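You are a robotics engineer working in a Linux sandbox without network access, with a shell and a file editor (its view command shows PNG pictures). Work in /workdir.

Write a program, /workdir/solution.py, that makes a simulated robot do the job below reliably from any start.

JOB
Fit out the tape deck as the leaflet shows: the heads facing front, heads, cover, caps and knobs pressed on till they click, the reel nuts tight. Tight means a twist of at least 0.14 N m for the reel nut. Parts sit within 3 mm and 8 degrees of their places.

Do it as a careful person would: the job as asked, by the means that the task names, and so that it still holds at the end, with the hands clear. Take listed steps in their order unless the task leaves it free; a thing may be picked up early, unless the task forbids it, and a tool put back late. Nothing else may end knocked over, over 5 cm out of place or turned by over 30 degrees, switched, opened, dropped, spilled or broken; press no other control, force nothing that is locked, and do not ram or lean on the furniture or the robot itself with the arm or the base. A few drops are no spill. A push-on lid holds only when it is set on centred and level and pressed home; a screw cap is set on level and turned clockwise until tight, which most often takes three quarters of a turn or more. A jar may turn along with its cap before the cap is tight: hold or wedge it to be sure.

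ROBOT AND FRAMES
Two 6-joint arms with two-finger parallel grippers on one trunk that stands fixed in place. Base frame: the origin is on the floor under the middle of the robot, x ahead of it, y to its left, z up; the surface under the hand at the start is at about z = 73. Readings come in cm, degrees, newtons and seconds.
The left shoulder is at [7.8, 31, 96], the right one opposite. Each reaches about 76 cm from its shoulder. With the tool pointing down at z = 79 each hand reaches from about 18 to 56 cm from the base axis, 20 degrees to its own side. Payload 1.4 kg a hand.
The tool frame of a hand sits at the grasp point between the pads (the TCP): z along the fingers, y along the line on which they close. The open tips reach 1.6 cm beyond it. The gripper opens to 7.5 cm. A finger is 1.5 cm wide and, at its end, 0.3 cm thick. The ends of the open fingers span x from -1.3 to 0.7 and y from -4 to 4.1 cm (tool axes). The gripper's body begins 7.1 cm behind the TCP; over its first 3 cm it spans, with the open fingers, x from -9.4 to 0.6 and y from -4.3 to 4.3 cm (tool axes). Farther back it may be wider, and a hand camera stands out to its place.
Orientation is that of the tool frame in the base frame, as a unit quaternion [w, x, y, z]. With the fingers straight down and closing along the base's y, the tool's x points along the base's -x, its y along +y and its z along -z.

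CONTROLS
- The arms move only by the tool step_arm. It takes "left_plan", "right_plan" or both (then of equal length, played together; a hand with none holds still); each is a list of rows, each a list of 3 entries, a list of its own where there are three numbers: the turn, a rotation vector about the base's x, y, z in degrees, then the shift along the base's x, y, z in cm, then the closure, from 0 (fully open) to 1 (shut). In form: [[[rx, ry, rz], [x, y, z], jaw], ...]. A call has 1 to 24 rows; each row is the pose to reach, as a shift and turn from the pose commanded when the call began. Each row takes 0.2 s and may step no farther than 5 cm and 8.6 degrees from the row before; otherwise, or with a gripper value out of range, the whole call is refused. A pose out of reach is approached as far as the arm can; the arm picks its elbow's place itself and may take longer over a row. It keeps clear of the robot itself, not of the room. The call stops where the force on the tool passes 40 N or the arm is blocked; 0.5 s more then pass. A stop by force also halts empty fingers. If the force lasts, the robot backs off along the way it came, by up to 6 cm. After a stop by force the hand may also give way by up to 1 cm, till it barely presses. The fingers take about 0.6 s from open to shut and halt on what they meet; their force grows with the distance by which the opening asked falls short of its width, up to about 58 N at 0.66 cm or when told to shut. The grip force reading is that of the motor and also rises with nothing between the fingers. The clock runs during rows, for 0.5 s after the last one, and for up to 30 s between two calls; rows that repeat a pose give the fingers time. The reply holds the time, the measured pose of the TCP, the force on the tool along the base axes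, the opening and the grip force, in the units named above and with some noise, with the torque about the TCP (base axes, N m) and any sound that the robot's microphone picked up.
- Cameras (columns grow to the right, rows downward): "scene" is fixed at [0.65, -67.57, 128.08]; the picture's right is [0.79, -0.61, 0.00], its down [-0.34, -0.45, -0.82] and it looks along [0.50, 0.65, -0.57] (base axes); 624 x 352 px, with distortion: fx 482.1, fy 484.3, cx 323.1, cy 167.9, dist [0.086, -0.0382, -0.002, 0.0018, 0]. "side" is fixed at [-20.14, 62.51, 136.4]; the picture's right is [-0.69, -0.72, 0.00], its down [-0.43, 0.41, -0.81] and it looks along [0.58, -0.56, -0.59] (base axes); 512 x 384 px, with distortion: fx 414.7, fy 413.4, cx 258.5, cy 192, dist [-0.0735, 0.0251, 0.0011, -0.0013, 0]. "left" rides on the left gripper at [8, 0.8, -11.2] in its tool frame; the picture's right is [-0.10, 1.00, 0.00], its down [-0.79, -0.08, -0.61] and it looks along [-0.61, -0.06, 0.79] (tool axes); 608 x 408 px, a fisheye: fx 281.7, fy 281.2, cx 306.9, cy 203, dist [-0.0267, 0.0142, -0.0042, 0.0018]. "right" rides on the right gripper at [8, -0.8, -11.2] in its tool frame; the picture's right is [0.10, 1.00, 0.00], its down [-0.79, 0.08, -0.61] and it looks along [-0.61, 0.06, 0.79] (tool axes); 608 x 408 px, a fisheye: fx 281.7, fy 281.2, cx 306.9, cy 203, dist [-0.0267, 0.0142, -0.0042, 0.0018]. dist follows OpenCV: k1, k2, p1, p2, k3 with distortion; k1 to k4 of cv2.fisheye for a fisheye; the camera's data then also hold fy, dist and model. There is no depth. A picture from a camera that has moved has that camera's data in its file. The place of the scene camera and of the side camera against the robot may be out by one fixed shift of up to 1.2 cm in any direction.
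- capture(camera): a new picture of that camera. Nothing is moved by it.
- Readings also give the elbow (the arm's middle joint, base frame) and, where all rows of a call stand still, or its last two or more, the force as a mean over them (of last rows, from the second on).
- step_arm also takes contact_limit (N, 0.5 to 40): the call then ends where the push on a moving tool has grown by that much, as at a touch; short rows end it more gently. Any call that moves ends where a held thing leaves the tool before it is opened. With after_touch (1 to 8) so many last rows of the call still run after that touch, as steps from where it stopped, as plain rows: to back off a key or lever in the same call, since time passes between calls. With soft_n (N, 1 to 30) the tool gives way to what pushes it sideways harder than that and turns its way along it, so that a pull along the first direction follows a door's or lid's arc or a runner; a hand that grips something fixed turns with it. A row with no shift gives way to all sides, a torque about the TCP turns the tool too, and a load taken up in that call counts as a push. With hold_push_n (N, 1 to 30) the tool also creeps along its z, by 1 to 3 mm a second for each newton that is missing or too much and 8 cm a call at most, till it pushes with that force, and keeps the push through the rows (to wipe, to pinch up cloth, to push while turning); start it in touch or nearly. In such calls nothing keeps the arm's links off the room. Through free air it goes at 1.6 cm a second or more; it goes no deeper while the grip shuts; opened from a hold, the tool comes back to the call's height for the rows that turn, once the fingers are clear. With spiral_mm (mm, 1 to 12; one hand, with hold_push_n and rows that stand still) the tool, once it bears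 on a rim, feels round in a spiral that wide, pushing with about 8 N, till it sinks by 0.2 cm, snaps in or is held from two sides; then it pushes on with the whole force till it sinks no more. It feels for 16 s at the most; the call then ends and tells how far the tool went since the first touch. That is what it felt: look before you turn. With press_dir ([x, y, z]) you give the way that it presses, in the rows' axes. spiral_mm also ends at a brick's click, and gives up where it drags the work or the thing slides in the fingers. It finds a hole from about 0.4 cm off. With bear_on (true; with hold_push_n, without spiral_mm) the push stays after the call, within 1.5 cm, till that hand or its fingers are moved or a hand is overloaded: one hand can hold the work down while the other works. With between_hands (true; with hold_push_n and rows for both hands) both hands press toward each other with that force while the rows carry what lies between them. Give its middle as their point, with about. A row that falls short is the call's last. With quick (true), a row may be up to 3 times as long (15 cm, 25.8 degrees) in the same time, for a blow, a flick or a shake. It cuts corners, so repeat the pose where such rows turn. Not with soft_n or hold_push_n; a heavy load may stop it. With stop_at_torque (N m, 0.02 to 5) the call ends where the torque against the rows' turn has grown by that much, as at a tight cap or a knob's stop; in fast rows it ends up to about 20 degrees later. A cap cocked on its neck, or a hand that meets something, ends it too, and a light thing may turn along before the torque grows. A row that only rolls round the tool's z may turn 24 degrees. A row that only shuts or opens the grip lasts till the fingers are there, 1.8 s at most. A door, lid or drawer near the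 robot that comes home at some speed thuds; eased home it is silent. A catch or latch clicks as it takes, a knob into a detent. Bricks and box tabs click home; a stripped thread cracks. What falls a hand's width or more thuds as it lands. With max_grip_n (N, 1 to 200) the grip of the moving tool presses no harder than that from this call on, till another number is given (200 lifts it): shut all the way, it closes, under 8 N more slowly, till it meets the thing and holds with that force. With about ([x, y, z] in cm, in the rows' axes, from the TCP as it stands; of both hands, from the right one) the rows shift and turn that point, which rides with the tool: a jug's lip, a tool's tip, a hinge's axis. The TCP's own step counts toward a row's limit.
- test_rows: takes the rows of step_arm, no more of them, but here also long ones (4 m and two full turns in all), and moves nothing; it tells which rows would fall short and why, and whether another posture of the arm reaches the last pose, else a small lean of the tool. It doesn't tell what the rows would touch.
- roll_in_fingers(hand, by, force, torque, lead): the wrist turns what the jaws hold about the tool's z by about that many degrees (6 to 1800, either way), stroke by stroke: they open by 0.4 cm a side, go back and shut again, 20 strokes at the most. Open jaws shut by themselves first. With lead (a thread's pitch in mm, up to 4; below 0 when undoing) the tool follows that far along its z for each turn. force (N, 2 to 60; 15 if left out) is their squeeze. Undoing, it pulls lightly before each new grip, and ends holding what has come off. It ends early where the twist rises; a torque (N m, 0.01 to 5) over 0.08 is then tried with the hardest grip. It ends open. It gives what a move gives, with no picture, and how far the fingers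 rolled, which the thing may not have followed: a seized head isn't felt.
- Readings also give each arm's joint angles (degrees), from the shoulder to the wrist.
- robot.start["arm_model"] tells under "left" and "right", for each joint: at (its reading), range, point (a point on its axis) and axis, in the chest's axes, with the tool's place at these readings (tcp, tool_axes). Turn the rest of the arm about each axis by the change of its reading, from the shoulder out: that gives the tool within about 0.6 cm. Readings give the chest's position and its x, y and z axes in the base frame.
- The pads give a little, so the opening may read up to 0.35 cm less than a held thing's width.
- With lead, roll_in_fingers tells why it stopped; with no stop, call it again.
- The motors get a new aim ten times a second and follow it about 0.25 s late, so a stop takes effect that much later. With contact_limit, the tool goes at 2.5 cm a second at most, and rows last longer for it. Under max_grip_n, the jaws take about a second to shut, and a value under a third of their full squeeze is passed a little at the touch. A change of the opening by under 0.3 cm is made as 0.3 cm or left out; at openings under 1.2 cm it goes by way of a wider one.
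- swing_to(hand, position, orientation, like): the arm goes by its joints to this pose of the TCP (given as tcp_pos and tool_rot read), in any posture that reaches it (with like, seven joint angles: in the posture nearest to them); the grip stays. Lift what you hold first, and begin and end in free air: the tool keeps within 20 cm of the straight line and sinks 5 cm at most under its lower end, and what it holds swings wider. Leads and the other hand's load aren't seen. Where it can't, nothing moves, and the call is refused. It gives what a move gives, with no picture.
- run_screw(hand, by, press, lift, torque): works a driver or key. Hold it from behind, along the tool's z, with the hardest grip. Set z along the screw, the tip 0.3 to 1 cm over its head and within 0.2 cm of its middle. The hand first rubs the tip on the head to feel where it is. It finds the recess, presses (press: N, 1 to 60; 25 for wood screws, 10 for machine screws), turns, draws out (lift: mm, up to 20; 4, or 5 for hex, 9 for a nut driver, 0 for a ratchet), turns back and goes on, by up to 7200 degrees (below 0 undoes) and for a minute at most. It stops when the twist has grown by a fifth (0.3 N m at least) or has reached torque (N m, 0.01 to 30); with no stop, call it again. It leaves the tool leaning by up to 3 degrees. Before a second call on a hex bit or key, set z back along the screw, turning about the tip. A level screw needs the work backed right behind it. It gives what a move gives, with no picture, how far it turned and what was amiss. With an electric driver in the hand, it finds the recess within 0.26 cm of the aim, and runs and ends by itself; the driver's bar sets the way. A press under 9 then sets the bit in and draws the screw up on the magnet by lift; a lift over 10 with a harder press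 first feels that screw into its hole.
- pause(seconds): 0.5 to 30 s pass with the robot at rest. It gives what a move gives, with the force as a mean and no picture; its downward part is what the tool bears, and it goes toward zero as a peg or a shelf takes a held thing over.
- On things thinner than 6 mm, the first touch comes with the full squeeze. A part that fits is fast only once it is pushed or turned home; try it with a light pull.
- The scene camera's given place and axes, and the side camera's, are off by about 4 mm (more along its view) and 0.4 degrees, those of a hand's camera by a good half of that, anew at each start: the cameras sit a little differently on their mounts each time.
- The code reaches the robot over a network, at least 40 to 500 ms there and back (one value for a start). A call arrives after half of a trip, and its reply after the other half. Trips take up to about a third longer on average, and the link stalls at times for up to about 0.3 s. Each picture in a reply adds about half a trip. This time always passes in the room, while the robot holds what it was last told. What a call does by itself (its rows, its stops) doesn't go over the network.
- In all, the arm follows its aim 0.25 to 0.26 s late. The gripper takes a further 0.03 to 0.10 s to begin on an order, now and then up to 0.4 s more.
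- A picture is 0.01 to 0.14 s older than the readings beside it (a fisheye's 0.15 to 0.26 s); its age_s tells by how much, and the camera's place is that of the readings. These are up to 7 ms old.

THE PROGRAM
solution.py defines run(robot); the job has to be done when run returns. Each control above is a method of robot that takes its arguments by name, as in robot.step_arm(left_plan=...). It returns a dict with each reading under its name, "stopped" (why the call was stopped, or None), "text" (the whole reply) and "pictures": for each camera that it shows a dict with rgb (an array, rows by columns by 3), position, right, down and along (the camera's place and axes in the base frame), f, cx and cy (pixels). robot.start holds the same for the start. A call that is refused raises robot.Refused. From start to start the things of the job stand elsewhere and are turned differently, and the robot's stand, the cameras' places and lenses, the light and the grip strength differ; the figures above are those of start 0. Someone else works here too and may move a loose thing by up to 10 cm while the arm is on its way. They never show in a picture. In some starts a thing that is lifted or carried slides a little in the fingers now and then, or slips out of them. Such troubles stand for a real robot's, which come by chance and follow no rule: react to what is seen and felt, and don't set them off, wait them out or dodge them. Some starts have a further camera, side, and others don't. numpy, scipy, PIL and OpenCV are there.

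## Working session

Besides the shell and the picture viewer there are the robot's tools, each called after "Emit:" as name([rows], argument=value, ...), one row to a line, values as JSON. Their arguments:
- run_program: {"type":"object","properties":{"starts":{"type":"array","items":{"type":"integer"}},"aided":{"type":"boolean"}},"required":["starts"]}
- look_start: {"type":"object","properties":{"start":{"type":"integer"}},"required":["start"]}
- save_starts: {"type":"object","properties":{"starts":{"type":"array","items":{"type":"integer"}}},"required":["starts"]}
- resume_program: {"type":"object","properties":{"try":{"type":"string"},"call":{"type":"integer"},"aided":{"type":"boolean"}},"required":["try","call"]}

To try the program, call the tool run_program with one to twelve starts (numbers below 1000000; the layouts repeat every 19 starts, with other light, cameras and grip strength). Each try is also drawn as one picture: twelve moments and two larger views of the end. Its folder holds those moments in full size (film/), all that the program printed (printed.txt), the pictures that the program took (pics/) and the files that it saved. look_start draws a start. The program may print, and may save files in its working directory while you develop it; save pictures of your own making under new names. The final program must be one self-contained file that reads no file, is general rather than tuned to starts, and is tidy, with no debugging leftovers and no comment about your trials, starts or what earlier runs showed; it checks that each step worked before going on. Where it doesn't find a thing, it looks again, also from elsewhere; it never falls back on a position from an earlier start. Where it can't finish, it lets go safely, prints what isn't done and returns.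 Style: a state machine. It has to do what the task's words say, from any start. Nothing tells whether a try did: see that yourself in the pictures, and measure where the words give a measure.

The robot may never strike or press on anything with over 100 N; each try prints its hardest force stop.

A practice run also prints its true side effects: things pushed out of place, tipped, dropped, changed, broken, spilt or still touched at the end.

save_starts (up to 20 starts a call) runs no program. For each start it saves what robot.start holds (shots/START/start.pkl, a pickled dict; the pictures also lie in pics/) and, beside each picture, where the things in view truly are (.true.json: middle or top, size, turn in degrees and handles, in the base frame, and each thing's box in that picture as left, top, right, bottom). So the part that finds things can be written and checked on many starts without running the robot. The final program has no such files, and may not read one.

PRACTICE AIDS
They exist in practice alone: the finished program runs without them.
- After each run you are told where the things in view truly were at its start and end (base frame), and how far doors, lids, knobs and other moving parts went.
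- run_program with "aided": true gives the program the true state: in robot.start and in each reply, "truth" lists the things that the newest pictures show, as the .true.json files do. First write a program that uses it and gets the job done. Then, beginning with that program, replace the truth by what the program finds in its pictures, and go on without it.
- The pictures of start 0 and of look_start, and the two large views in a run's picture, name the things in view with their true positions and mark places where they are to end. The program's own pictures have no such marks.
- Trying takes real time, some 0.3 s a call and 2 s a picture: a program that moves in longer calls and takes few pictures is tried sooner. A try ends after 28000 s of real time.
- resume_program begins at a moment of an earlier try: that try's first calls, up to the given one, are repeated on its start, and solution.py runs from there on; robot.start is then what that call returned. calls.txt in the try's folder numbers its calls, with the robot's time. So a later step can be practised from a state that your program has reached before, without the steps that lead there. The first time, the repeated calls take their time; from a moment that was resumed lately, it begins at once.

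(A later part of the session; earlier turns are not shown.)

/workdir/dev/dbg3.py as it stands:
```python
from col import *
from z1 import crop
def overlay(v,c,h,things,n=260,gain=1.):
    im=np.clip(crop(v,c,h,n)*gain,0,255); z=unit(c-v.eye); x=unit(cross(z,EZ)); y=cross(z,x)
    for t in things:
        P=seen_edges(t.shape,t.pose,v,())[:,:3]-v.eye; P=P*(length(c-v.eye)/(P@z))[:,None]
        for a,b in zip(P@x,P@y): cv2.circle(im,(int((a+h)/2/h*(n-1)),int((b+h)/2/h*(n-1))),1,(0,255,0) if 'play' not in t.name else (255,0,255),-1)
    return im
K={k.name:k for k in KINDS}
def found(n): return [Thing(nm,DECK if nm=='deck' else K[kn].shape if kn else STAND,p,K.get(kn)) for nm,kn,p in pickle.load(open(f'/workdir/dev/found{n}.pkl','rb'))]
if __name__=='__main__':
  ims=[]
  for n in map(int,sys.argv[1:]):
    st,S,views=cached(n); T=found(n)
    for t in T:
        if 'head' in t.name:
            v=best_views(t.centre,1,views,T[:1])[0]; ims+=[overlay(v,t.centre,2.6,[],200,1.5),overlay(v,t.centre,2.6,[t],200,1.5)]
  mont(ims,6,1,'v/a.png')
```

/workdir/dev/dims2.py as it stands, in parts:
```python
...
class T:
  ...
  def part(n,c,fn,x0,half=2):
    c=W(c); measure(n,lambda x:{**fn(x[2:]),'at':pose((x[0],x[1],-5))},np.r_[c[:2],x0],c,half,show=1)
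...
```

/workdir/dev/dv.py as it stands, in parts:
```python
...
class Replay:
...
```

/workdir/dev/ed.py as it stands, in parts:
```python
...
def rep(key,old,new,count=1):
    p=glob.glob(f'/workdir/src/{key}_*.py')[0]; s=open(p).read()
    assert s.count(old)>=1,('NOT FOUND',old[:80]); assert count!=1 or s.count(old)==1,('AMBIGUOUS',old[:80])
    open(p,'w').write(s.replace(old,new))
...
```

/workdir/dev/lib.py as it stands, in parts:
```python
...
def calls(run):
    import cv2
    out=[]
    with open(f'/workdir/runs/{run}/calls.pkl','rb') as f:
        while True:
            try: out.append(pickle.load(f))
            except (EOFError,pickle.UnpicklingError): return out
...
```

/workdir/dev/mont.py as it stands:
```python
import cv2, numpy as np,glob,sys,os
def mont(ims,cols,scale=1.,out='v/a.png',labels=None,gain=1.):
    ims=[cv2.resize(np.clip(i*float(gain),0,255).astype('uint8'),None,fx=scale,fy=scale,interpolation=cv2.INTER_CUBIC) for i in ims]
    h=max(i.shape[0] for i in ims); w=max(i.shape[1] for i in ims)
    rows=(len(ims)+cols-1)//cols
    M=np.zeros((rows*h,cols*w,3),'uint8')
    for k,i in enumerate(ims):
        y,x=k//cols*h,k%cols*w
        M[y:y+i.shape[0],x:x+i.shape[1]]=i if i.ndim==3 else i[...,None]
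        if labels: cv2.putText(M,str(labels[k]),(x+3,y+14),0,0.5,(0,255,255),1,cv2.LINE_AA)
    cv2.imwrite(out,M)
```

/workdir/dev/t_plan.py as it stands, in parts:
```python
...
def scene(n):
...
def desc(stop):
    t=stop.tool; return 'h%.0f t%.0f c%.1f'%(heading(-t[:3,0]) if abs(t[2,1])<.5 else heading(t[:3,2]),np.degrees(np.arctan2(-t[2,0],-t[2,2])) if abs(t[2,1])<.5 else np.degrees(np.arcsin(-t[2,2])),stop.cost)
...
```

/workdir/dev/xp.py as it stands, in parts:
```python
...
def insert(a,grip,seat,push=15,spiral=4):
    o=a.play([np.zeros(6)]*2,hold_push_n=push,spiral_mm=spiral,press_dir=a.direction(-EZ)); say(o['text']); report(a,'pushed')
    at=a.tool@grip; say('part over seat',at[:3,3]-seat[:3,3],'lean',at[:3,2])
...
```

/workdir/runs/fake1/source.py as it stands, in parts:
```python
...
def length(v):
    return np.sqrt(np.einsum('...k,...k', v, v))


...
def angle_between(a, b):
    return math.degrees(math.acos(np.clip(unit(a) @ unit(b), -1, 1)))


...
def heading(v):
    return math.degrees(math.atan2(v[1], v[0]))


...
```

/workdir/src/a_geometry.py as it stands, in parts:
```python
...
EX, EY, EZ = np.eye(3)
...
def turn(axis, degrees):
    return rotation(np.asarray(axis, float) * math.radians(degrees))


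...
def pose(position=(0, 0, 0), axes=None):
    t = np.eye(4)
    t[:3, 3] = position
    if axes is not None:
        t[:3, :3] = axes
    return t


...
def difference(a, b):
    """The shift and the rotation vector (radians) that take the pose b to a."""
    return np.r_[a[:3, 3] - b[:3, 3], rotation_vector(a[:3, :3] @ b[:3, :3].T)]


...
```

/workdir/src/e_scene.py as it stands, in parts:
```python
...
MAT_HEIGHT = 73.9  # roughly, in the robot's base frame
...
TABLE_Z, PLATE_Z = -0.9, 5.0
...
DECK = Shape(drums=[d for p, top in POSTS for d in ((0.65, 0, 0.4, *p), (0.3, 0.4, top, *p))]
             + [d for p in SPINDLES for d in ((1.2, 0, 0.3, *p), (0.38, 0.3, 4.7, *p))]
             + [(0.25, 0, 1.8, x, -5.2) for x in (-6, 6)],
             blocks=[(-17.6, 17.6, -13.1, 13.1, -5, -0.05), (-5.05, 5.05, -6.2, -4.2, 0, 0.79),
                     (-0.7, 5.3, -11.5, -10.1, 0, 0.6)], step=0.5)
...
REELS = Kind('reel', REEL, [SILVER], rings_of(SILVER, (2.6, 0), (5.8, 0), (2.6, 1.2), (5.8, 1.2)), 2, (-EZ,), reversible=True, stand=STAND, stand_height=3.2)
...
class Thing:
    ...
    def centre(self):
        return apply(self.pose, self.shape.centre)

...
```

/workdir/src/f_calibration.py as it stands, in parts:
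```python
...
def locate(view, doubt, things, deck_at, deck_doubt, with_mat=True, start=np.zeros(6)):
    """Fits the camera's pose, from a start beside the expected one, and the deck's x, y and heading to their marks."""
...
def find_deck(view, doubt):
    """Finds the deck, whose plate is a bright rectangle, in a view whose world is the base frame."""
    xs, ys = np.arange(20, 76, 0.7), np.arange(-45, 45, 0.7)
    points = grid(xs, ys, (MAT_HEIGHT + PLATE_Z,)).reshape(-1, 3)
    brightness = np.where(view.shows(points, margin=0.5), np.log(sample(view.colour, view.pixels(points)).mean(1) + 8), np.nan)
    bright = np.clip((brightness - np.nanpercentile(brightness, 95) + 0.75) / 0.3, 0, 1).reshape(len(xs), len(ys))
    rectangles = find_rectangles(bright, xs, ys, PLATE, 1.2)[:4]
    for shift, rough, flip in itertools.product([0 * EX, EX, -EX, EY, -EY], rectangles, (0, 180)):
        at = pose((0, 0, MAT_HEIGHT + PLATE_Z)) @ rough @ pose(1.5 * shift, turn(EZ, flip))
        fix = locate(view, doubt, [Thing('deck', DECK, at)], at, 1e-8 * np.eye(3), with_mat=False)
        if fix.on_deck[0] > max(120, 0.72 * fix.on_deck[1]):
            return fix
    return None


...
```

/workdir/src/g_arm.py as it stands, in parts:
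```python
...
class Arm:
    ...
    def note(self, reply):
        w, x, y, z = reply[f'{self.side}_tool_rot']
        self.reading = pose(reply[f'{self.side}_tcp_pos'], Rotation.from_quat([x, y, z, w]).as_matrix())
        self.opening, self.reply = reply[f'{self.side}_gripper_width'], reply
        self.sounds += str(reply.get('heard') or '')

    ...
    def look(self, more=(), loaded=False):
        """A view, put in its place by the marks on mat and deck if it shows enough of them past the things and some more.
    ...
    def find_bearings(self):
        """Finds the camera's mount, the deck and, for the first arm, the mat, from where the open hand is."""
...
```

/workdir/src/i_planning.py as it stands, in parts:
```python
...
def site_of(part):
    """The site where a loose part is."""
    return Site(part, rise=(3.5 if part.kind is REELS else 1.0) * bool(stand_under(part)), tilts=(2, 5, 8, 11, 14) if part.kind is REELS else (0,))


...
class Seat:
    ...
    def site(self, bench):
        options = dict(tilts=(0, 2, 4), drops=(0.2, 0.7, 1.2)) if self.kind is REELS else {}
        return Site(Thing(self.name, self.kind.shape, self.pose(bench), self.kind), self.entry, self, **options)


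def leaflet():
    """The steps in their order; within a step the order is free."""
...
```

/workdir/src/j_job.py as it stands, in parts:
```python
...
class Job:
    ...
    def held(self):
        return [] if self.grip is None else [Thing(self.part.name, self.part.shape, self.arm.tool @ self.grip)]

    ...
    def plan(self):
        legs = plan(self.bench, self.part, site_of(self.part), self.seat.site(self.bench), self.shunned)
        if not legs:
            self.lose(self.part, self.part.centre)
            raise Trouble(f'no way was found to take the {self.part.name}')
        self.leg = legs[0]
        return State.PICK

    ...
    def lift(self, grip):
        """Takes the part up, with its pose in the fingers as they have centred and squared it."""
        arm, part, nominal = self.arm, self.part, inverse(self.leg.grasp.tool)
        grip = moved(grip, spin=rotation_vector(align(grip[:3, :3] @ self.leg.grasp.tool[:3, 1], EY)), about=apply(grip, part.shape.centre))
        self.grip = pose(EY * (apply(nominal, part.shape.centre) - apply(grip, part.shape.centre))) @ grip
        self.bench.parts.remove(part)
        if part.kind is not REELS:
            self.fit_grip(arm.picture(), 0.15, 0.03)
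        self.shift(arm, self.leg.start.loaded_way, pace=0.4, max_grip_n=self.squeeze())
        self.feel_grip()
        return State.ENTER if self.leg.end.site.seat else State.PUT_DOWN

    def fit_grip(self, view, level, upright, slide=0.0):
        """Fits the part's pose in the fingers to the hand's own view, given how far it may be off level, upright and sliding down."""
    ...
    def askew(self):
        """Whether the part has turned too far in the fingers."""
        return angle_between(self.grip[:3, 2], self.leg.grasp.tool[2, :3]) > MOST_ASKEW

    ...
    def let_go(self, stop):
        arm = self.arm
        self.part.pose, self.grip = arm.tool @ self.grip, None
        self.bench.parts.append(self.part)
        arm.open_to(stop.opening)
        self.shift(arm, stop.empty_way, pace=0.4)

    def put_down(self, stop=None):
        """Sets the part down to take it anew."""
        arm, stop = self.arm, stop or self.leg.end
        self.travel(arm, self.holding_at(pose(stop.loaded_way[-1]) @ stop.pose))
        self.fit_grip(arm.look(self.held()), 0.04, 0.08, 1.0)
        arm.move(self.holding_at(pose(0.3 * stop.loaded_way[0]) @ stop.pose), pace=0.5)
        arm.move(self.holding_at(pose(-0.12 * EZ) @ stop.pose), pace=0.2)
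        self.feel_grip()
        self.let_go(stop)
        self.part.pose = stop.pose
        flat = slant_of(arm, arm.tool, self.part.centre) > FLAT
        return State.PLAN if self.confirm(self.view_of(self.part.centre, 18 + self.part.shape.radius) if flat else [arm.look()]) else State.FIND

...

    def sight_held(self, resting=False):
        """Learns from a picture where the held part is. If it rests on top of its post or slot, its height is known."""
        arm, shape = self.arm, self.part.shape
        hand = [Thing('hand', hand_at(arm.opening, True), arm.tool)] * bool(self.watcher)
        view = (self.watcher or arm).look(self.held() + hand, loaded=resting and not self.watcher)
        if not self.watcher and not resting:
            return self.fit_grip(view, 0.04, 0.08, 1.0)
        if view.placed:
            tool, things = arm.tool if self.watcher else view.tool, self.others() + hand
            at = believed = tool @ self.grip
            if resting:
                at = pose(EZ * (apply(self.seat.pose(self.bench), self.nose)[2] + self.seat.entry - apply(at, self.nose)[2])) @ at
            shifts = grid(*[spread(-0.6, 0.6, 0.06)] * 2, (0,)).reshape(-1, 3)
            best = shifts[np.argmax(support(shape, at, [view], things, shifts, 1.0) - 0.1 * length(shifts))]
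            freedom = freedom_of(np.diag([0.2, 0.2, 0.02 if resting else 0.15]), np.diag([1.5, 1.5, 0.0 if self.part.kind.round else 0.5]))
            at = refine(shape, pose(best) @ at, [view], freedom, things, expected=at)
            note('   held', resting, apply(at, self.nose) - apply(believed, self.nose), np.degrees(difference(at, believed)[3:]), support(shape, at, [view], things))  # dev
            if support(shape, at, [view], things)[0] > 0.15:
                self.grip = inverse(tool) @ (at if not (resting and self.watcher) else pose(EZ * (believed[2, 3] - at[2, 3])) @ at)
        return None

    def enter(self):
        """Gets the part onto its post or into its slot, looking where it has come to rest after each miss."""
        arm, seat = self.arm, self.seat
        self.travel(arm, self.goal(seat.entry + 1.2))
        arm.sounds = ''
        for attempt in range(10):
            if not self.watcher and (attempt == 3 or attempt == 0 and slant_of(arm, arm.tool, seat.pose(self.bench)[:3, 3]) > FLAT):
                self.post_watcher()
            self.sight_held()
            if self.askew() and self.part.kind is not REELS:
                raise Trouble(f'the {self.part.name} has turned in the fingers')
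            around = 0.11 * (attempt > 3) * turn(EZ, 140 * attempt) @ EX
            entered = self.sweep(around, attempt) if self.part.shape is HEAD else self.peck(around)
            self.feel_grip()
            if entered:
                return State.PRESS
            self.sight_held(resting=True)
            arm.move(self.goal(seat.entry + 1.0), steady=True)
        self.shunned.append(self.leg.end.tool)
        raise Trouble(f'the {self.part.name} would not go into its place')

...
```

```bash
cd /workdir; cat dev/ed.py; python - <<'E'
import sys; sys.path.insert(0,'dev')
from ed import *
rep('j','''        self.part.pose, self.grip = arm.tool @ self.grip, None
''','''        self.part.pose, self.grip, self.watcher = arm.tool @ self.grip, None, None
''')
rep('j','''        self.bench.parts.remove(part)
        if part.kind is not REELS:''','''        self.bench.parts.remove(part)
        self.watcher = None
        if part.kind is not REELS:''')
rep('j','''        view = (self.watcher or arm).look(self.held() + hand, loaded=resting and not self.watcher)
        if not self.watcher and not resting:
            return self.fit_grip(view, 0.04, 0.08, 1.0)
        if view.placed:
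''','''        view = (self.watcher or arm).look(self.held() + hand, loaded=resting and not self.watcher)
        if view.placed:
''')
rep('j','''    def sight_held(self, resting=False):
        """Learns from a picture where the held part is. If it rests on top of its post or slot, its height is known."""
''','''    def sight_held(self, resting=False):
        """Learns from a picture where the held part is over the deck. If it rests on top of its post or slot, its height is known."""
''')
rep('j','''(at if not (resting and self.watcher) else pose(EZ * (believed[2, 3] - at[2, 3])) @ at)
        return None
''','''(pose(EZ * (believed[2, 3] - at[2, 3])) @ at if self.watcher else at)
''')
rep('j','''            self.sight_held()
            if self.askew()''','''            self.fit_grip(arm.look(self.held()), 0.04, 0.08, 1.0)
            if self.watcher:
                self.sight_held()
            if self.askew()''')
rep('f','''    for shift, rough, flip in itertools.product([0 * EX, EX, -EX, EY, -EY], rectangles, (0, 180)):
        at = pose((0, 0, MAT_HEIGHT + PLATE_Z)) @ rough @ pose(1.5 * shift, turn(EZ, flip))
        fix = locate(view, doubt, [Thing('deck', DECK, at)], at, 1e-8 * np.eye(3), with_mat=False)
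        if fix.on_deck[0] > max(120, 0.72 * fix.on_deck[1]):
            return fix
    return None
''','''
    def fix_by(at, camera):
        return locate(view, doubt, [Thing('deck', DECK, at)], at, 1e-8 * np.eye(3), False, difference(camera, view.camera))

    for shift, rough, flip in itertools.product([0 * EX, EX, -EX, EY, -EY], rectangles, (0, 180)):
        fix = fix_by(pose((0, 0, MAT_HEIGHT + PLATE_Z)) @ rough @ pose(1.5 * shift, turn(EZ, flip)), view.camera)
        if fix.on_deck[0] > max(120, 0.72 * fix.on_deck[1]):
            return max(fix, fix_by(fix.deck @ pose(axes=turn(EZ, 180)), fix.camera), key=lambda f: f.on_deck[0] / max(f.on_deck[1], 1))
    return None
''')
E
sed -n 1,98p src/a_geometry.py | grep -n "def pose" -A6; sed -n 1,203p src/e_scene.py
```

```text
import glob
def rep(key,old,new,count=1):
    p=glob.glob(f'/workdir/src/{key}_*.py')[0]; s=open(p).read()
    assert s.count(old)>=1,('NOT FOUND',old[:80]); assert count!=1 or s.count(old)==1,('AMBIGUOUS',old[:80])
    open(p,'w').write(s.replace(old,new))
def between(key,start,end,new):
    """replaces from start up to (not including) end"""
    p=glob.glob(f'/workdir/src/{key}_*.py')[0]; s=open(p).read(); assert s.count(start)==1,('START',s.count(start),start); a=s.index(start); b=s.index(end,a+1) if end else len(s)
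    open(p,'w').write(s[:a]+new+s[b:])
62:def pose(position=(0, 0, 0), axes=None):
63-    t = np.eye(4)
64-    t[:3, 3] = position
65-    if axes is not None:
66-        t[:3, :3] = axes
67-    return t
68-


# ---------------------------------------------------------------------------------------------- the things

# The world frame lies in the middle of the mat's top: x to the robot's right, y away from it, z up.
# The deck's frame lies in the middle of its plate: x to the right as seen from its front, y to its back.

MAT_HEIGHT = 73.9  # roughly, in the robot's base frame
MAT_INNER, MAT_OUTER = (42.38, 14.85), (42.92, 15.43)
TABLE_Z, PLATE_Z = -0.9, 5.0
TABLE_X, TABLE_Y = (-50.3, 52.0), (-19.5, 40.0)
WORK_AREA = np.array([(-49.3, 51.0), (-19.5, 18.0)])  # the part of the table where a hand can take things
PLATE = (17.0, 12.49)

SLOTS = [(-3.4, -5.2), (0.0, -5.2), (3.4, -5.2)]
CAPSTAN, PINCH_POST, GUIDE_POSTS = (9.4, -4.6), (9.4, -7.2), [(-14.0, -4.5), (14.2, -4.5)]
KNOB_POSTS = [(-5.0, -10.2), (-9.5, -10.2), (-14.0, -10.2)]
SPINDLES = [(-8.5, 5.0), (8.5, 5.0)]
POSTS = [(CAPSTAN, 2.2), (PINCH_POST, 3.2)] + [(p, 3.2) for p in GUIDE_POSTS] + [(p, 1.5) for p in KNOB_POSTS]

DECK = Shape(drums=[d for p, top in POSTS for d in ((0.65, 0, 0.4, *p), (0.3, 0.4, top, *p))]
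             + [d for p in SPINDLES for d in ((1.2, 0, 0.3, *p), (0.38, 0.3, 4.7, *p))]
             + [(0.25, 0, 1.8, x, -5.2) for x in (-6, 6)],
             blocks=[(-17.6, 17.6, -13.1, 13.1, -5, -0.05), (-5.05, 5.05, -6.2, -4.2, 0, 0.79),
                     (-0.7, 5.3, -11.5, -10.1, 0, 0.6)], step=0.5)
POSTS_ONLY = Shape(DECK.drums, DECK.blocks[1:].reshape(-1, 6), step=5)
MAT = Shape(blocks=[(-MAT_OUTER[0], MAT_OUTER[0], -MAT_OUTER[1], MAT_OUTER[1], TABLE_Z, 0)], step=1.0)
HOLDER = Shape(blocks=[(-1.2, 1.2, -0.8, 0.8, 0, 1.0)])
STAND = Shape([(1.6, 0, 3.2), (0.3, 3.2, 4.1)], step=0.6)
HEAD = Shape(drums=[(0.93, 0.15, 1.8, 0, -0.26)], blocks=[(-0.98, 0.98, -0.78, 0.78, 0, 1.96), (-0.6, 0.6, -0.2, 0.2, -0.65, 0)])
COVER = Shape(blocks=[(-6.68, 6.68, -1.59, 1.59, 3.0, 3.29), (-6.68, 6.68, 1.3, 1.59, 0, 3.0),
                      (-6.68, -5.3, -1.59, 1.3, 0, 3.0), (5.3, 6.68, -1.59, 1.3, 0, 3.0)], step=0.5)
SLEEVE = Shape([(0.66, 0, 2.2)], rings=[(0.32, 2.2)])
PINCH_ROLLER = Shape([(1.49, 0.1, 1.6)], rings=[(0.66, 1.6), (0.31, 1.6)])
GUIDE_ROLLER = Shape([(1.17, 0, 0.28), (0.87, 0.28, 1.32), (1.17, 1.32, 1.6)], rings=[(0.33, 0), (0.33, 1.6)])
CAP = Shape([(0.78, 0, 1.53)])
KNOB = Shape([(1.09, 0, 1.64)])
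REEL_TABLE = Shape([(1.2, 0, 1.0), (2.7, 1.0, 1.6)], rings=[(0.42, 1.6)])
REEL = Shape([(6.3, 0, 0.1), (2.2, 0.1, 1.1), (6.3, 1.1, 1.2)], rings=[(2.16, 1.2), (0.42, 1.2)], step=0.6)
NUT = Shape([(1.07, 0, 0.5), (1.47, 0.5, 1.7)], rings=[(0.42, 1.7)])


# Colours as brightness, warmth and greenness against the mat's (logarithmic), each with its spread
TINTS = np.array([[1 / 3, 1 / 3, 1 / 3], [0.5, 0, -0.5], [-0.25, 0.5, -0.25]])
BLACK, CHROME = ((-0.4, 0.08, 0.01), (0.28, 0.08, 0.05)), ((0.6, 0.12, -0.01), (0.42, 0.16, 0.08))
RED, GREEN = ((0.2, 0.55, -0.22), (0.4, 0.2, 0.09)), ((0.0, -0.04, 0.32), (0.35, 0.12, 0.1))
BLUE, CREAM = ((0.1, -0.33, -0.05), (0.4, 0.14, 0.06)), ((0.58, 0.17, 0.03), (0.3, 0.08, 0.05))
AMBER, BRASS = ((0.2, 0.57, 0.15), (0.45, 0.13, 0.06)), ((-0.2, 0.48, 0.13), (0.5, 0.17, 0.07))
ORANGE, WOOD = ((0.15, 0.8, 0.1), (0.4, 0.16, 0.08)), ((0.35, 0.38, 0.05), (0.4, 0.11, 0.06))
SILVER, TAPE = ((0.5, 0.17, 0.02), (0.3, 0.09, 0.05)), ((-0.3, 0.4, -0.02), (0.35, 0.12, 0.06))
RUBBER, MIRROR = ((-0.6, 0.07, 0.0), (0.24, 0.08, 0.05)), ((0.55, 0.06, 0.0), (0.6, 0.13, 0.06))
GREY_BLACK, SHADE = ((-0.22, 0.04, 0.01), (0.3, 0.08, 0.05)), ((-0.6, 0.1, 0.0), (0.5, 0.4, 0.15))
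FLOOR_TINTS = {TABLE_Z: (0.1, 0.05, 0.09), 0.0: (0, 0, 0), PLATE_Z: (0.92, 0.12, 0.03)}


def painted(colour, *points):
    """Spots on a thing's surface: rows of a place, the colour there and that colour's spread."""
    points = np.vstack([np.reshape(p, (-1, np.shape(p)[-1]))[:, :3] for p in points])
    return np.c_[points, np.tile(np.ravel(colour), (len(points), 1))]


def rings_of(colour, *rings):
    return painted(colour, *[circle(radius, z, 2.0) for radius, z in rings])


def head_spots(colour):
    return np.vstack([painted(colour, grid((-0.6, 0, 0.6), (-0.4, 0.5), (0, 1.96)), grid((-0.98, 0.98), (-0.4, 0.4), (0.4, 1.0, 1.6)),
                              grid((-0.6, 0, 0.6), (0.78,), (0.4, 1.6))),
                      painted(MIRROR, grid((-0.3, 0.3), (-1.15,), (0.5, 1.0, 1.5))),
                      painted(AMBER, grid((-0.3, 0.3), (-0.2, 0.2), (-0.4,)), grid((-0.6, 0.6), (0,), (-0.2, -0.45)))])


@dataclass(eq=False)
class Kind:
    """A sort of part: its shape, the colours on it, how many there are and the ways in which it can lie."""
    name: str
    shape: Shape
    colours: list  # those that stand out against the mat
    spots: np.ndarray
    count: int
    undersides: tuple  # the directions that may point down, the usual one first
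    round: bool = True
    reversible: bool = False
    stand: Shape = None  # what it may be kept on
    stand_height: float = 0.0
    plain: float = 1.0  # the sight that leaves no doubt
    shading: float = 0.0  # by how much its sides are darker than its top
    mirrors: bool = False  # so that it has its colour only where it reflects what is above

    def spot_normals(self):
        return unit(np.array([self.shape.distances(self.spots[:, :3] + step) - self.shape.distances(self.spots[:, :3] - step)
                              for step in 0.1 * np.eye(3)]).T)


ENDS_OR_SIDE = (-EZ, EZ, EX)
HEADS = [Kind(f'{name} head', HEAD, [colour] * (name != 'erase'), head_spots(colour), 1, (-EX, EX, EY, EZ, -EY),
              round=False, stand=HOLDER, stand_height=1.0, plain=0.95, shading=0.55)
         for name, colour in (('erase', GREY_BLACK), ('record', RED), ('play', GREEN))]
SLEEVES = Kind('capstan sleeve', SLEEVE, [BRASS], rings_of(BRASS, (0.5, 0), (0.66, 0.6), (0.66, 1.6), (0.5, 2.2)), 1, (-EZ, EX), reversible=True)
PINCH_ROLLERS = Kind('pinch roller', PINCH_ROLLER, [RUBBER, BRASS], np.vstack([rings_of(RUBBER, (1.1, 0.1), (1.49, 0.8), (1.1, 1.6)),
                                                              rings_of(BRASS, (0.5, 0.1), (0.5, 1.6))]), 1, (-EZ, EX), reversible=True)
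GUIDE_ROLLERS = Kind('guide roller', GUIDE_ROLLER, [CHROME], np.vstack([rings_of(CHROME, (0.8, 0), (0.87, 0.6), (0.87, 1.0), (0.8, 1.6)),
                                                              rings_of(SHADE, (0.1, 0), (0.1, 1.6))[::2]]), 2, (-EZ, EX), reversible=True, mirrors=True)
CAPS = Kind('cap', CAP, [BLUE], np.vstack([rings_of(BLUE, (0.55, 0), (0.78, 0.8), (0.55, 1.53), (0.1, 1.53)), rings_of(SHADE, (0.1, 0))]), 3, ENDS_OR_SIDE)
KNOBS = Kind('knob', KNOB, [CREAM], np.vstack([rings_of(CREAM, (0.75, 0), (1.09, 0.8), (0.75, 1.64), (0.1, 1.64)), rings_of(SHADE, (0.1, 0))]), 3, ENDS_OR_SIDE)
COVERS = Kind('cover', COVER, [ORANGE], painted(ORANGE, grid(spread(-6, 6, 2), (-1, 1), (3.0, 3.29)), grid(spread(-6, 6, 2), (1.3, 1.59), (1.5,)),
                                      grid((-6, 6), (-1.59,), (0.7, 1.5, 2.3))), 1, (-EZ, EZ, EY, -EY), round=False)
REEL_TABLES = Kind('reel table', REEL_TABLE, [BLACK], rings_of(BLACK, (0.9, 0), (2.2, 1.0), (1.2, 1.6), (2.2, 1.6)), 2, (-EZ, EZ, unit(np.array([1, 0, -1.5]))))
REELS = Kind('reel', REEL, [SILVER], rings_of(SILVER, (2.6, 0), (5.8, 0), (2.6, 1.2), (5.8, 1.2)), 2, (-EZ,), reversible=True, stand=STAND, stand_height=3.2)
NUTS = Kind('reel nut', NUT, [AMBER], rings_of(AMBER, (0.75, 0), (1.47, 1.1), (1.0, 1.7)), 2, ENDS_OR_SIDE)
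HOLDERS = Kind('holder', HOLDER, [WOOD], painted(WOOD, grid((-0.95, 0, 0.95), (-0.55, 0.55), (1.0,)), grid((-0.6, 0.6), (-0.8, 0.8), (0.5,))), 3, (-EZ,), round=False)
# The kinds in groups that can be mistaken for one another, the plainest first
LOOK_ALIKES = [[REELS], [COVERS], [REEL_TABLES], [NUTS], [CAPS], [PINCH_ROLLERS], [KNOBS, GUIDE_ROLLERS], [SLEEVES], [HOLDERS], HEADS[:0:-1], HEADS[:1]]
KINDS = [kind for group in LOOK_ALIKES for kind in group]


@dataclass(eq=False)
class Thing:
    name: str
    shape: Body
    pose: np.ndarray
    kind: Kind = None
    sight: float = 0.0

    @property
    def centre(self):
        return apply(self.pose, self.shape.centre)

    def hides(self, eye, points, margin):
        back = inverse(self.pose)
        return self.shape.hides(apply(back, eye), apply(back, points), margin)

    def distances(self, points):
        return self.shape.distances(apply(inverse(self.pose), points))


def marked(edges, mix, thin=False):
    """Edges with what View.match needs to tell them from others."""
    return np.c_[edges, np.tile([*mix, thin], (len(edges), 1))]


def mat_marks():
    (x, y), (outer_x, outer_y), bright = MAT_INNER, MAT_OUTER, np.ones(3) / 3
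    lines = [segment((4.928 * k, -14, 0), (4.928 * k, 14, 0), 1.5) for k in range(-8, 9)]
    lines += [segment((-42, 4.812 * k, 0), (42, 4.812 * k, 0), 1.5) for k in range(-2, 3)]
    return (marked(rectangle(-x, x, -y, y, 0, 0.7), (-0.8, -0.2, 0.3)),
            marked(rectangle(-outer_x, outer_x, -outer_y, outer_y, 0, 0.7), (1, -0.5, 0)),
            marked(np.vstack(lines), bright, thin=True))


def deck_marks():
    (x, y), bright = PLATE, np.ones(3) / 3
    marks = [marked(rectangle(-x, x, -y, y, 0, 0.55), bright), marked(segment((-16, -3, 0), (16, -3, 0), 1), bright)]
    marks += [marked(circle(6.58, 0, 0.8, *p), -bright, thin=True) for p in SPINDLES]
    marks += [marked(circle(1.19, 0.15, 0.6, *p), -bright) for p in SPINDLES]
    for (x, y), ink in zip(SLOTS, (-bright, (0, -0.6, -0.4), (-1, 0, 0))):
        marks.append(marked(rectangle(x - 1.51, x + 1.51, -8.41, -7.38, 0, 0.35), ink))
        marks.append(marked(rectangle(x - 0.63, x + 0.63, y - 0.23, y + 0.23, 0.8, 0.35), -bright))
    return np.vstack(marks)


MAT_RIM, MAT_EDGE, MAT_LINES = mat_marks()
DECK_MARKS = deck_marks()


# ---------------------------------------------------------------------------------------------- the hand

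FULL_OPENING = 7.5
TIP = np.array([0.1, 0.0, 1.5])  # between the ends of the fingers, in the tool's frame
# A finger's cross-sections: z, the far end of its x range, and its inner and outer face beyond the opening's edge
FINGER = [(1.55, -0.45, 0.0, 0.3), (-1.2, -2.9, 0.08, 0.8), (-5.1, -6.4, 0.25, 2.45), (-7.1, -9.4, 0.25, 2.5)]
FINGER_NEAR = 0.7
FINGER_EDGES = [((-1.19, -0.02, 0.7), (-4.14, 0.16, -2.6)), ((0.68, 2.44, -5.1), (0.66, 1.13, -1.9)),
                ((0.68, 0.74, -0.9), (0.7, 0.39, 1.0)), ((0.6, 0.06, 1.42), (0.6, 0.24, 1.42))]


def ridges(solid, step):
    """Points along all lines between a solid's corners, which include its edges."""
    return np.vstack([segment(a, b, step)[:, :3] for a, b in itertools.combinations(solid.corners, 2)])


def hand_at(opening, camera=False):
    """The fingers and the gripper's body in the tool's frame, if wanted with the motor and the camera on its stalk."""
    return hand_body(round(opening * 20) / 20, camera)


@functools.cache
def hand_body(opening, camera):
    def section(side, z, far, inner, outer):
        return grid((far, FINGER_NEAR), side * (opening / 2 + np.array([inner, outer])), (z,))

    solids = [Solid([section(side, *a), section(side, *b)]) for a, b in zip(FINGER, FINGER[1:]) for side in (-1, 1)]
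    skin = np.vstack([ridges(s, 2.0) for s in solids])
    solids.append(block(-9.4, 0.7, -4.3, 4.3, -10.1, -6.3))
    if camera:
        solids += [drum(3.2, -20, -10.1, -4.4), block(-2, 7.5, -1.3, 1.3, -13.4, -11.9), block(7.4, 10.2, -2.0, 2.0, -13.7, -11.4)]
    return Body(solids, skin)


def finger_edges(opening):
    return np.vstack([segment(*(np.array(ends) + EY * opening / 2) * (1, side, 1), 0.15)
                      for ends in FINGER_EDGES for side in (-1, 1)])
```

```bash
cd /workdir; cat dev/dv.py; cat dev/lib.py | head -70; ls runs | awk -F_ '{print $1}' | uniq -c | tr '\n' ' '
```

```text
"""helpers to look into a recorded run"""
import sys; sys.path.insert(0,'/workdir/dev')
import runner,lib,cv2,numpy as np
from mont import mont
m=runner.module(lambda *a:print(*map(runner.fmt,a))); globals().update({k:v for k,v in vars(m).items() if not k.startswith('__')})
class Replay:
    class Refused(Exception): pass
    def __init__(s,run,n): s.c=lib.calls(run); s.n=n; s.start=lib.unpack(s.c[0][2])
    def __getattr__(s,name):
        def call(**kw):
            s.n+=1; assert s.c[s.n][0]==name,(s.n,name,s.c[s.n][0]); return lib.unpack(s.c[s.n][2])
        return call
def job_at(run,n):
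    """the job at the last checkpoint at or before call n, with a replaying robot"""
    k,name,data=[c for c in runner.checkpoints(run) if c[0]<=n][-1]; r=Replay(run,k); job,_=runner.loads(m,data,r); job.state=m.State[name]; return job
def view_at(run,n,job=None):
    """job, arm and the (model-placed) view of capture n"""
    job=job or job_at(run,n-1); r=job.robot; o=r.c[n][2]; side=r.c[n][1]['camera']
    for a in job.bench.arms:
        last=[c[2] for c in r.c[:n] if f'{a.side}_plan' in c[1]]
        if last: a.note(last[-1])
    arm=[a for a in job.bench.arms if a.side==side][0]; r.n=n-1
    return job,arm,arm.picture()
def img(v): return v.colour[...,::-1].clip(0,255).astype('u1').copy()
def dots(im,px,col,k=2):
    for x,y in px:
        if np.isfinite(x) and abs(x)<2000 and abs(y)<2000: cv2.circle(im,(int(round((x+.5)*k-.5)),int(round((y+.5)*k-.5))),1,col,-1)
def big(v,k=2,gain=1.): return cv2.resize((img(v)*float(gain)).clip(0,255).astype('u1'),None,fx=k,fy=k,interpolation=cv2.INTER_CUBIC)
def crop(v,c,h,n=260,things=(),gain=1.):
    z=unit(c-v.eye); x=unit(cross(z,EZ)); y=cross(z,x); g=np.linspace(-h,h,n)
    im=(sample(v.colour,v.pixels(c+g[None,:,None]*x+g[:,None,None]*y))[...,::-1]*gain).clip(0,255).astype('u1').copy()
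    for t in things:
        P=seen_edges(t.shape,t.pose,v,())[:,:3]-v.eye; P=P*(length(c-v.eye)/(P@z))[:,None]
        for a,b in zip(P@x,P@y): cv2.circle(im,(int((a+h)/2/h*(n-1)),int((b+h)/2/h*(n-1))),1,(0,255,0),-1)
    return im
class Halt(Exception): pass
def upto(run,n):
    """replays the job up to just before call n"""
    job=job_at(run,n-1); r=job.robot; real=Replay.__getattr__
    def ga(s,name):
        f=real(s,name)
        def g(**kw):
            if s.n==n-1: raise Halt
            return f(**kw)
        return g
    Replay.__getattr__=ga; nt=m.note; m.note=lambda *a:None
    try:
        while True: job.state=getattr(job,job.state.value)()
    except Halt: pass
    Replay.__getattr__=real; m.note=nt; return job
import sys,glob,pickle,os,time,json
def load(ns,upto=None):
    ns.setdefault('note',lambda *a:None)
    def describe(stop):
        np=ns['np']; heading=ns['heading']; t=stop.tool
        return 'h%.0f t%.0f c%.1f %s'%(heading(-t[:3,0]) if abs(t[2,1])<.5 else heading(t[:3,2]),np.degrees(np.arctan2(-t[2,0],-t[2,2])) if abs(t[2,1])<.5 else np.degrees(np.arcsin(-t[2,2])),stop.cost,'' if stop.site.seat else stop.pose[:2,3].round(0))
    ns['describe']=describe
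    for f in sorted(glob.glob('/workdir/src/[a-z]_*.py')):
        if upto and os.path.basename(f)[0]>upto: break
        exec(compile(open(f).read(),f,'exec'),ns)
import threading,traceback
def watchdog(seconds):
    main=threading.main_thread().ident
    def bark():
        time.sleep(seconds)
        print('WATCHDOG',[f.name for f in traceback.extract_stack(sys._current_frames().get(main)) if '/src/' in f.filename]); sys.stdout.flush(); os._exit(3)
    threading.Thread(target=bark,daemon=True).start()
class Recorder:
    """logs all calls to calls.pkl"""
    def __init__(s,robot):
        s._r=robot; s.start=robot.start; s.Refused=robot.Refused; s._f=open('calls.pkl','wb'); pickle.dump(('start',{},s._pack(robot.start)),s._f); s.n=0
    def _pack(s,o):
        import cv2
        if 'pictures' not in o: return o
        return {**o,'pictures':{k:{**p,'rgb':cv2.imencode('.png',p['rgb'])[1]} for k,p in o['pictures'].items()}}
    def __getattr__(s,name):
        def call(**kw):
            s.n+=1
            o=getattr(s._r,name)(**kw); pickle.dump((name,kw,s._pack(o)),s._f); s._f.flush(); return o
        return call
def calls(run):
    import cv2
    out=[]
    with open(f'/workdir/runs/{run}/calls.pkl','rb') as f:
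        while True:
            try: out.append(pickle.load(f))
            except (EOFError,pickle.UnpicklingError): return out
def unpack(o):
    import cv2
    if 'pictures' not in o: return o
    return {**o,'pictures':{k:{**p,'rgb':cv2.imdecode(p['rgb'],1)} for k,p in o['pictures'].items()}}
      1 002       1 003       1 004       1 005       9 006      10 007       2 008       2 009       1 010       4 011       4 012       4 013       4 014       4 015       4 016       4 017       1 blind0       1 blind1       1 blind10       1 blind11       1 blind12       1 blind13       1 blind15       1 blind16       1 blind17       1 blind18       1 blind2       1 blind3       1 blind4       1 blind5       1 blind7       1 blind8       1 blind9       1 fake0       1 fake0.out       1 fake1       1 fake1.out       1 fake7       1 fake7.out 
```

```bash
cd /workdir; cat > dev/t_orient.py <<'E'
from dv import *
import glob,os,time
G=find_deck.__globals__; real=G['locate']
def spy(*a,**k):
    f=real(*a,**k)
    if len(a)>5 and a[5] is False: S.append(tuple(f.on_deck))
    return f
G['locate']=spy
for d in sorted(glob.glob('/workdir/runs/01[1-7]_*')):
    run=os.path.basename(d)
    try: c=lib.calls(run)
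    except Exception as e: continue
    if not c[0][2].get('time',1)==0: continue
    out=[]
    for n in [k for k,x in enumerate(c[:10]) if x[0]=='capture' and c[k-1][0]!='capture']:
        r=Replay(run,n-1); job=Job(r)
        for a in job.bench.arms:
            last=[x[2] for x in c[:n] if f'{a.side}_plan' in x[1]]
            if last: a.note(last[-1])
        arm=[a for a in job.bench.arms if a.side==c[n][1]['camera']][0]; S=[]
        ok=arm.find_bearings()
        out.append('%s %s h%.0f %s'%(arm.side[0],ok,heading(arm.calibration.stand[:3,0]),' '.join('%.2f'%(a/max(b,1)) for a,b in S[-3:])))
    print(run,' | '.join(out),flush=True)
E
timeout 500 python dev/t_orient.py
```

```text
011_start0 r True h93 0.73 0.97 | l True h87 0.56 0.99 0.56
011_start19 r True h93 0.71 0.97 0.71 | l True h87 0.56 0.98 0.56
011_start38 r True h93 0.74 0.96 | l True h87 0.56 0.97 0.56
011_start57 r True h93 0.71 0.97 0.71 | l True h87 0.56 0.97 0.56
012_start0 r True h93 0.72 0.97 | l True h87 0.56 0.99 0.56
012_start19 r True h93 0.71 0.96 0.71 | l True h87 0.56 0.99 0.56
012_start57 r True h93 0.71 0.96 0.71 | l True h87 0.57 0.97 0.57
012_start76 l True h87 0.56 0.98 0.56 | l True h90 0.48 0.91 0.47 | l True h93 0.57 0.83 0.57
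013_start101 l True h90 0.55 0.98 0.55 | r True h90 0.80 0.96
013_start105 l True h87 0.35 0.97 0.55 | r True h90 0.55 0.97 0.55
013_start95 l True h87 0.56 0.98 0.56 | r True h93 0.74 0.96
013_start96 l True h90 0.55 0.98 0.55 | r True h93 0.63 0.97 0.63
014_start113 l True h90 0.56 0.99 0.56 | r True h87 0.85 0.99 0.85
014_start115 l True h90 0.55 0.99 0.55 | r True h93 0.62 0.94 0.62
014_start116 l True h93 0.56 0.98 0.56 | r True h93 0.71 0.97 0.71
014_start117 l True h90 0.74 1.00 0.74 | r True h90 0.53 0.99 0.53
015_start114 l True h87 0.56 0.98 0.56 | r True h93 0.74 0.96
015_start122 l True h91 0.98 0.51 | r True h91 0.98 0.51
015_start131 l True h98 0.38 0.83 0.40 | l True h99 0.36 0.83 0.36 | l True h95 0.49 0.77 0.50
015_start136 l True h93 0.68 0.99 0.68 | r True h90 0.52 0.97 0.52
016_start133 l True h87 0.53 0.87 0.53 | r True h93 0.70 0.96 0.70
016_start134 l True h90 0.56 0.99 0.56 | r True h93 0.70 0.99 0.70
016_start141 l True h91 0.94 0.49 | r True h91 0.99 0.53
016_start155 l True h93 0.71 0.96 0.71 | r True h90 0.54 0.97 0.54
017_start153 l True h90 0.56 0.92 0.56 | r True h93 0.68 0.97 0.68
017_start159 l True h87 0.44 0.98 0.64 | r True h87 0.53 0.98 0.53
017_start169 l True h90 0.37 0.93 0.49 | r True h90 0.53 0.99 0.53
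017_start174 l True h93 0.76 0.99 | r True h90 0.54 0.96 0.54
```

```bash
cd /workdir; cat > dev/t_tables.py <<'E'
import sys,os; os.environ['OMP_NUM_THREADS']=os.environ['OPENBLAS_NUM_THREADS']='1'
from t_plan import *
def prep(n,upto=6):
    bench=scene(n)
    for k,step in enumerate(leaflet()[:upto]):
        for seat in step:
            c=[p for p in bench.parts if p.kind is seat.kind and not hasattr(p,'done')]
            if not c: continue
            part=min(c,key=lambda p:p.centre[0]) if seat.place[0]<0 else max(c,key=lambda p:p.centre[0])
            part.pose=seat.pose(bench); part.done=True
    return bench
if __name__=='__main__':
  for n in map(int,sys.argv[1:]):
    b=prep(n); out=[]
    reels=[p for p in b.parts if p.kind is REELS]
    for part,seat in zip(sorted([p for p in b.parts if p.kind is REEL_TABLES],key=lambda p:p.centre[0]),leaflet()[6]):
        r=min(reels,key=lambda r:length(r.centre-part.centre)); d=(r.centre-part.centre)[:2]
        legs=plan(b,part,site_of(part),seat.site(b),[])
        out.append('%s T%.0f reel %s d%.1f: '%(part.centre[:2].round(1),angle_between(part.pose[:3,2],EZ),d.round(1),length(d))+' | '.join('%s %s > %s'%(l.arm.side[0],desc(l.start),desc(l.end)) for l in legs or []))
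    print(n,*['\n    '+o for o in out],flush=True)
E
(timeout 500 python dev/t_tables.py 0 1 2 3 4 5 6 7 8 9 > /tmp/a.txt 2>&1 & timeout 500 python dev/t_tables.py 10 11 12 13 14 15 16 17 18 > /tmp/b.txt 2>&1; wait); cat /tmp/a.txt /tmp/b.txt; cat dev/lg.sh; grep -n "reel table" runs/017_start159/log.txt | head -30
```

```text
0 
    [-23.4  10. ] T0 reel [-12.  -2.] d12.2: l h2 t10 c0.0 > h75 t10 c0.0 
    [28.5  1.5] T0 reel [7.  6.5] d9.5: r h60 t20 c0.2 > h120 t20 c0.0
1 
    [-26.8  10.2] T0 reel [-8.6 -2.2] d8.9: l h32 t20 c0.5 > h75 t20 c0.0 
    [31.4 -4.7] T0 reel [ 4.1 12.7] d13.3: r h150 t30 c0.0 > h120 t30 c0.0
2 
    [-24.3   9.5] T0 reel [-11.2  -1.4] d11.3: l h28 t10 c0.1 > h75 t10 c0.0 
    [27.  12.9] T0 reel [ 8.5 -5. ] d9.8: r h148 t40 c1.0 > h120 t40 c0.0
3 
    [-23.5  10. ] T0 reel [-12.   -1.9] d12.1: l h88 t40 c0.2 > h60 t40 c0.0 
    [23.5 10. ] T0 reel [12. -2.] d12.1: r h88 t30 c0.2 > h105 t30 c0.0
4 
    [-26.2  12. ] T0 reel [-9.3 -4. ] d10.1: l h48 t40 c2.4 > h75 t40 c0.0 
    [23.5 10. ] T0 reel [11.9 -2. ] d12.1: r h92 t40 c0.2 > h120 t40 c0.0
5 
    [-23.5  10. ] T0 reel [-12.   -1.9] d12.1: l h91 t30 c0.1 > h60 t30 c0.0 
    [25.9 10.3] T0 reel [ 9.6 -2.3] d9.8: r h132 t30 c2.2 > h105 t30 c0.0
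6 
    [-23.6   9.9] T0 reel [-11.9  -2. ] d12.1: l h166 t10 c0.2 > h75 t10 c0.0 
    [26.3 10.1] T0 reel [ 9.1 -2.2] d9.4: r h152 t20 c0.4 > h120 t20 c0.0
7 
    [-26.8   8.9] T0 reel [-8.7 -0.9] d8.7: l h103 t40 c4.9 > h60 t40 c0.0 
    [26.2 11.6] T0 reel [ 9.3 -3.6] d10.0: r h137 t40 c2.3 > h105 t40 c0.0
8 
    [-20.9  11.6] T0 reel [-14.6  -3.6] d15.0: l h-20 t-0 c0.0 > h46 t-0 c0.0 
    [23.5 10. ] T0 reel [11.9 -1.9] d12.1: r h88 t40 c0.0 > h136 t40 c0.0
9 
    [-23.5   9.9] T0 reel [-12.   -1.9] d12.1: l h90 t40 c0.2 > h60 t40 c0.1 
    [24.7 10.1] T0 reel [10.8 -2. ] d11.0: r h73 t30 c0.3 > h105 t30 c0.0
10 
    [-23.5  10. ] T0 reel [-11.9  -2. ] d12.1: l h93 t30 c0.1 > h60 t30 c0.0 
    [26.7 12.4] T0 reel [ 8.8 -4.5] d9.8: r h148 t30 c0.5 > h120 t30 c0.0
11 
    [-23.5  10. ] T0 reel [-11.9  -1.8] d12.1: l h90 t20 c0.0 > h75 t20 c0.0 
    [23.6  9.9] T0 reel [11.9 -2. ] d12.1: r h133 t30 c0.0 > h120 t30 c0.1
12 
    [-19.4  11.7] T0 reel [-16.   -3.8] d16.5: l h76 t30 c0.0 > h56 t30 c0.0 
    [26.6 11.3] T0 reel [ 8.8 -3.4] d9.5: r h-161 t-0 c0.4 > h131 t-0 c0.0
13 
    [-25.8   8.4] T0 reel [-9.7 -0.5] d9.7: l h33 t10 c0.0 > h75 t10 c0.0 
    [27.4 -4.8] T0 reel [ 8.1 12.8] d15.2: r h150 t20 c0.0 > h120 t20 c0.0
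14 
    [-23.5  10. ] T0 reel [-12.  -2.] d12.1: l h178 t10 c0.0 > h75 t10 c0.0 
    [23.6  9.9] T0 reel [11.9 -2. ] d12.0: r h102 t20 c0.0 > h120 t20 c0.0
15 
    [-23.6  10. ] T0 reel [-12.  -2.] d12.2: l h93 t30 c0.1 > h75 t30 c0.0 
    [24.1  9.2] T0 reel [11.3 -1.1] d11.3: r h87 t40 c0.4 > h120 t40 c0.1
16 
    [-23.5   9.9] T0 reel [-12.   -1.9] d12.2: l h93 t40 c0.6 > h60 t40 c0.0 
    [25.1 12.2] T0 reel [10.4 -4.2] d11.2: r h72 t40 c0.6 > h105 t40 c0.0
17 
    [-25.8  10.7] T0 reel [-9.6 -2.8] d10.0: l h92 t40 c4.7 > h75 t40 c0.0 
    [23.5  9.9] T0 reel [11.9 -2. ] d12.1: r h88 t40 c0.3 > h105 t40 c0.1
18 
    [-23.6   9.9] T0 reel [-11.9  -2. ] d12.1: l h92 t20 c0.0 > h75 t20 c0.0 
    [25.6 10.3] T0 reel [ 9.9 -2.3] d10.1: r h153 t30 c0.0 > h120 t30 c0.1
#!/bin/bash
# lg.sh run [from] [to] : compact log
awk -v a=${2:-0} -v b=${3:-99999} '$1>=a && $1<=b' /workdir/runs/$1/log.txt | grep -v -E " swing [a-z]+ [0-9] True None| look [a-z]+ True|== (CHOOSE|PLAN|PRESS|RELEASE|CHECK|ENTER)" | sed 's/  */ /g' | cut -c1-${W:-230}
26:  31    found ((reel [-35.5 8.0 3.8] 1.44 0) (reel [35.4 8.0 3.8] 1.28 0) (cover [40.2 -7.5 1.6] 1.31 0) (reel table [26.2 11.6 .80] 1.44 0) (reel table [-26.8 9.0 .80] 1.42 0) (reel nut [22.8 2.5 .85] 1.40 0) (reel nut [-22.8 2.5 .85] 1.30 0) (cap [-29.5 -6.5 .77] 1.38 0) (cap [22.2 -10.7 .77] 1.33 0) (cap [28.0 -10.7 .77] 1.30 0) (pinch roller [33.5 -12.3 .75] 1.48 0) (knob [-33.8 -4.5 .82] 1.59 0) (knob [-39.6 -10.7 .82] 1.55 0) (knob [-40.9 -5.6 .82] 1.45 0) (guide roller [22.2 -4.5 .80] 1.45 0) (capstan sleeve [35.9 -8.0 1.1] 1.25 0) (holder [-28.0 -10.7 .50] 1.17 0) (play head [-33.8 -10.9 1.7] 1.06 0) (erase head [-22.1 -10.9 1.7] 1.06 0))
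816: 696 == PLAN left reel table t 970.90
817: 696 plan reel table 8.20 ((left 5.40 h107 t40 c4.8 [-27.   9.] h60 t40 c0.0 ))
818: 696 == PICK left reel table t 970.90
823: 702 !! TROUBLE Trouble('the fingers did not get hold of the reel table')
824: 702 == RECOVER left reel table t 988.10
825: 703 == FIND left reel table t 989.20
830: 707    found ((reel table [-25.9 9.1 .80] 1.30 0))
832: 707 == CHOOSE left reel table t 999.80
833: 707 == PLAN left reel table t 999.80
834: 707 plan reel table 6.70 ((left 5.40 h28 t40 c2.3 [-26.   9.] h60 t40 c0.0 ))
835: 707 == PICK left reel table t 999.80
843: 716 == ENTER left reel table t 1018.50
849: 721 == PRESS left reel table t 1024.70
851: 722 == RELEASE left reel table t 1026.30
852: 724 == CHECK left reel table t 1028.60
855: 725 == CHOOSE left reel table t 1028.60
856: 725 == PLAN right reel table t 1028.60
857: 725 plan reel table 5.90 ((right 5.40 h133 t40 c2.4 [26. 12.] h105 t40 c0.0 ))
858: 725 == PICK right reel table t 1028.60
867: 735 == ENTER right reel table t 1048.80
873: 740 == PRESS right reel table t 1055.20
875: 741 == RELEASE right reel table t 1056.80
876: 743 == CHECK right reel table t 1059.10
879: 744 == CHOOSE right reel table t 1059.10
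```

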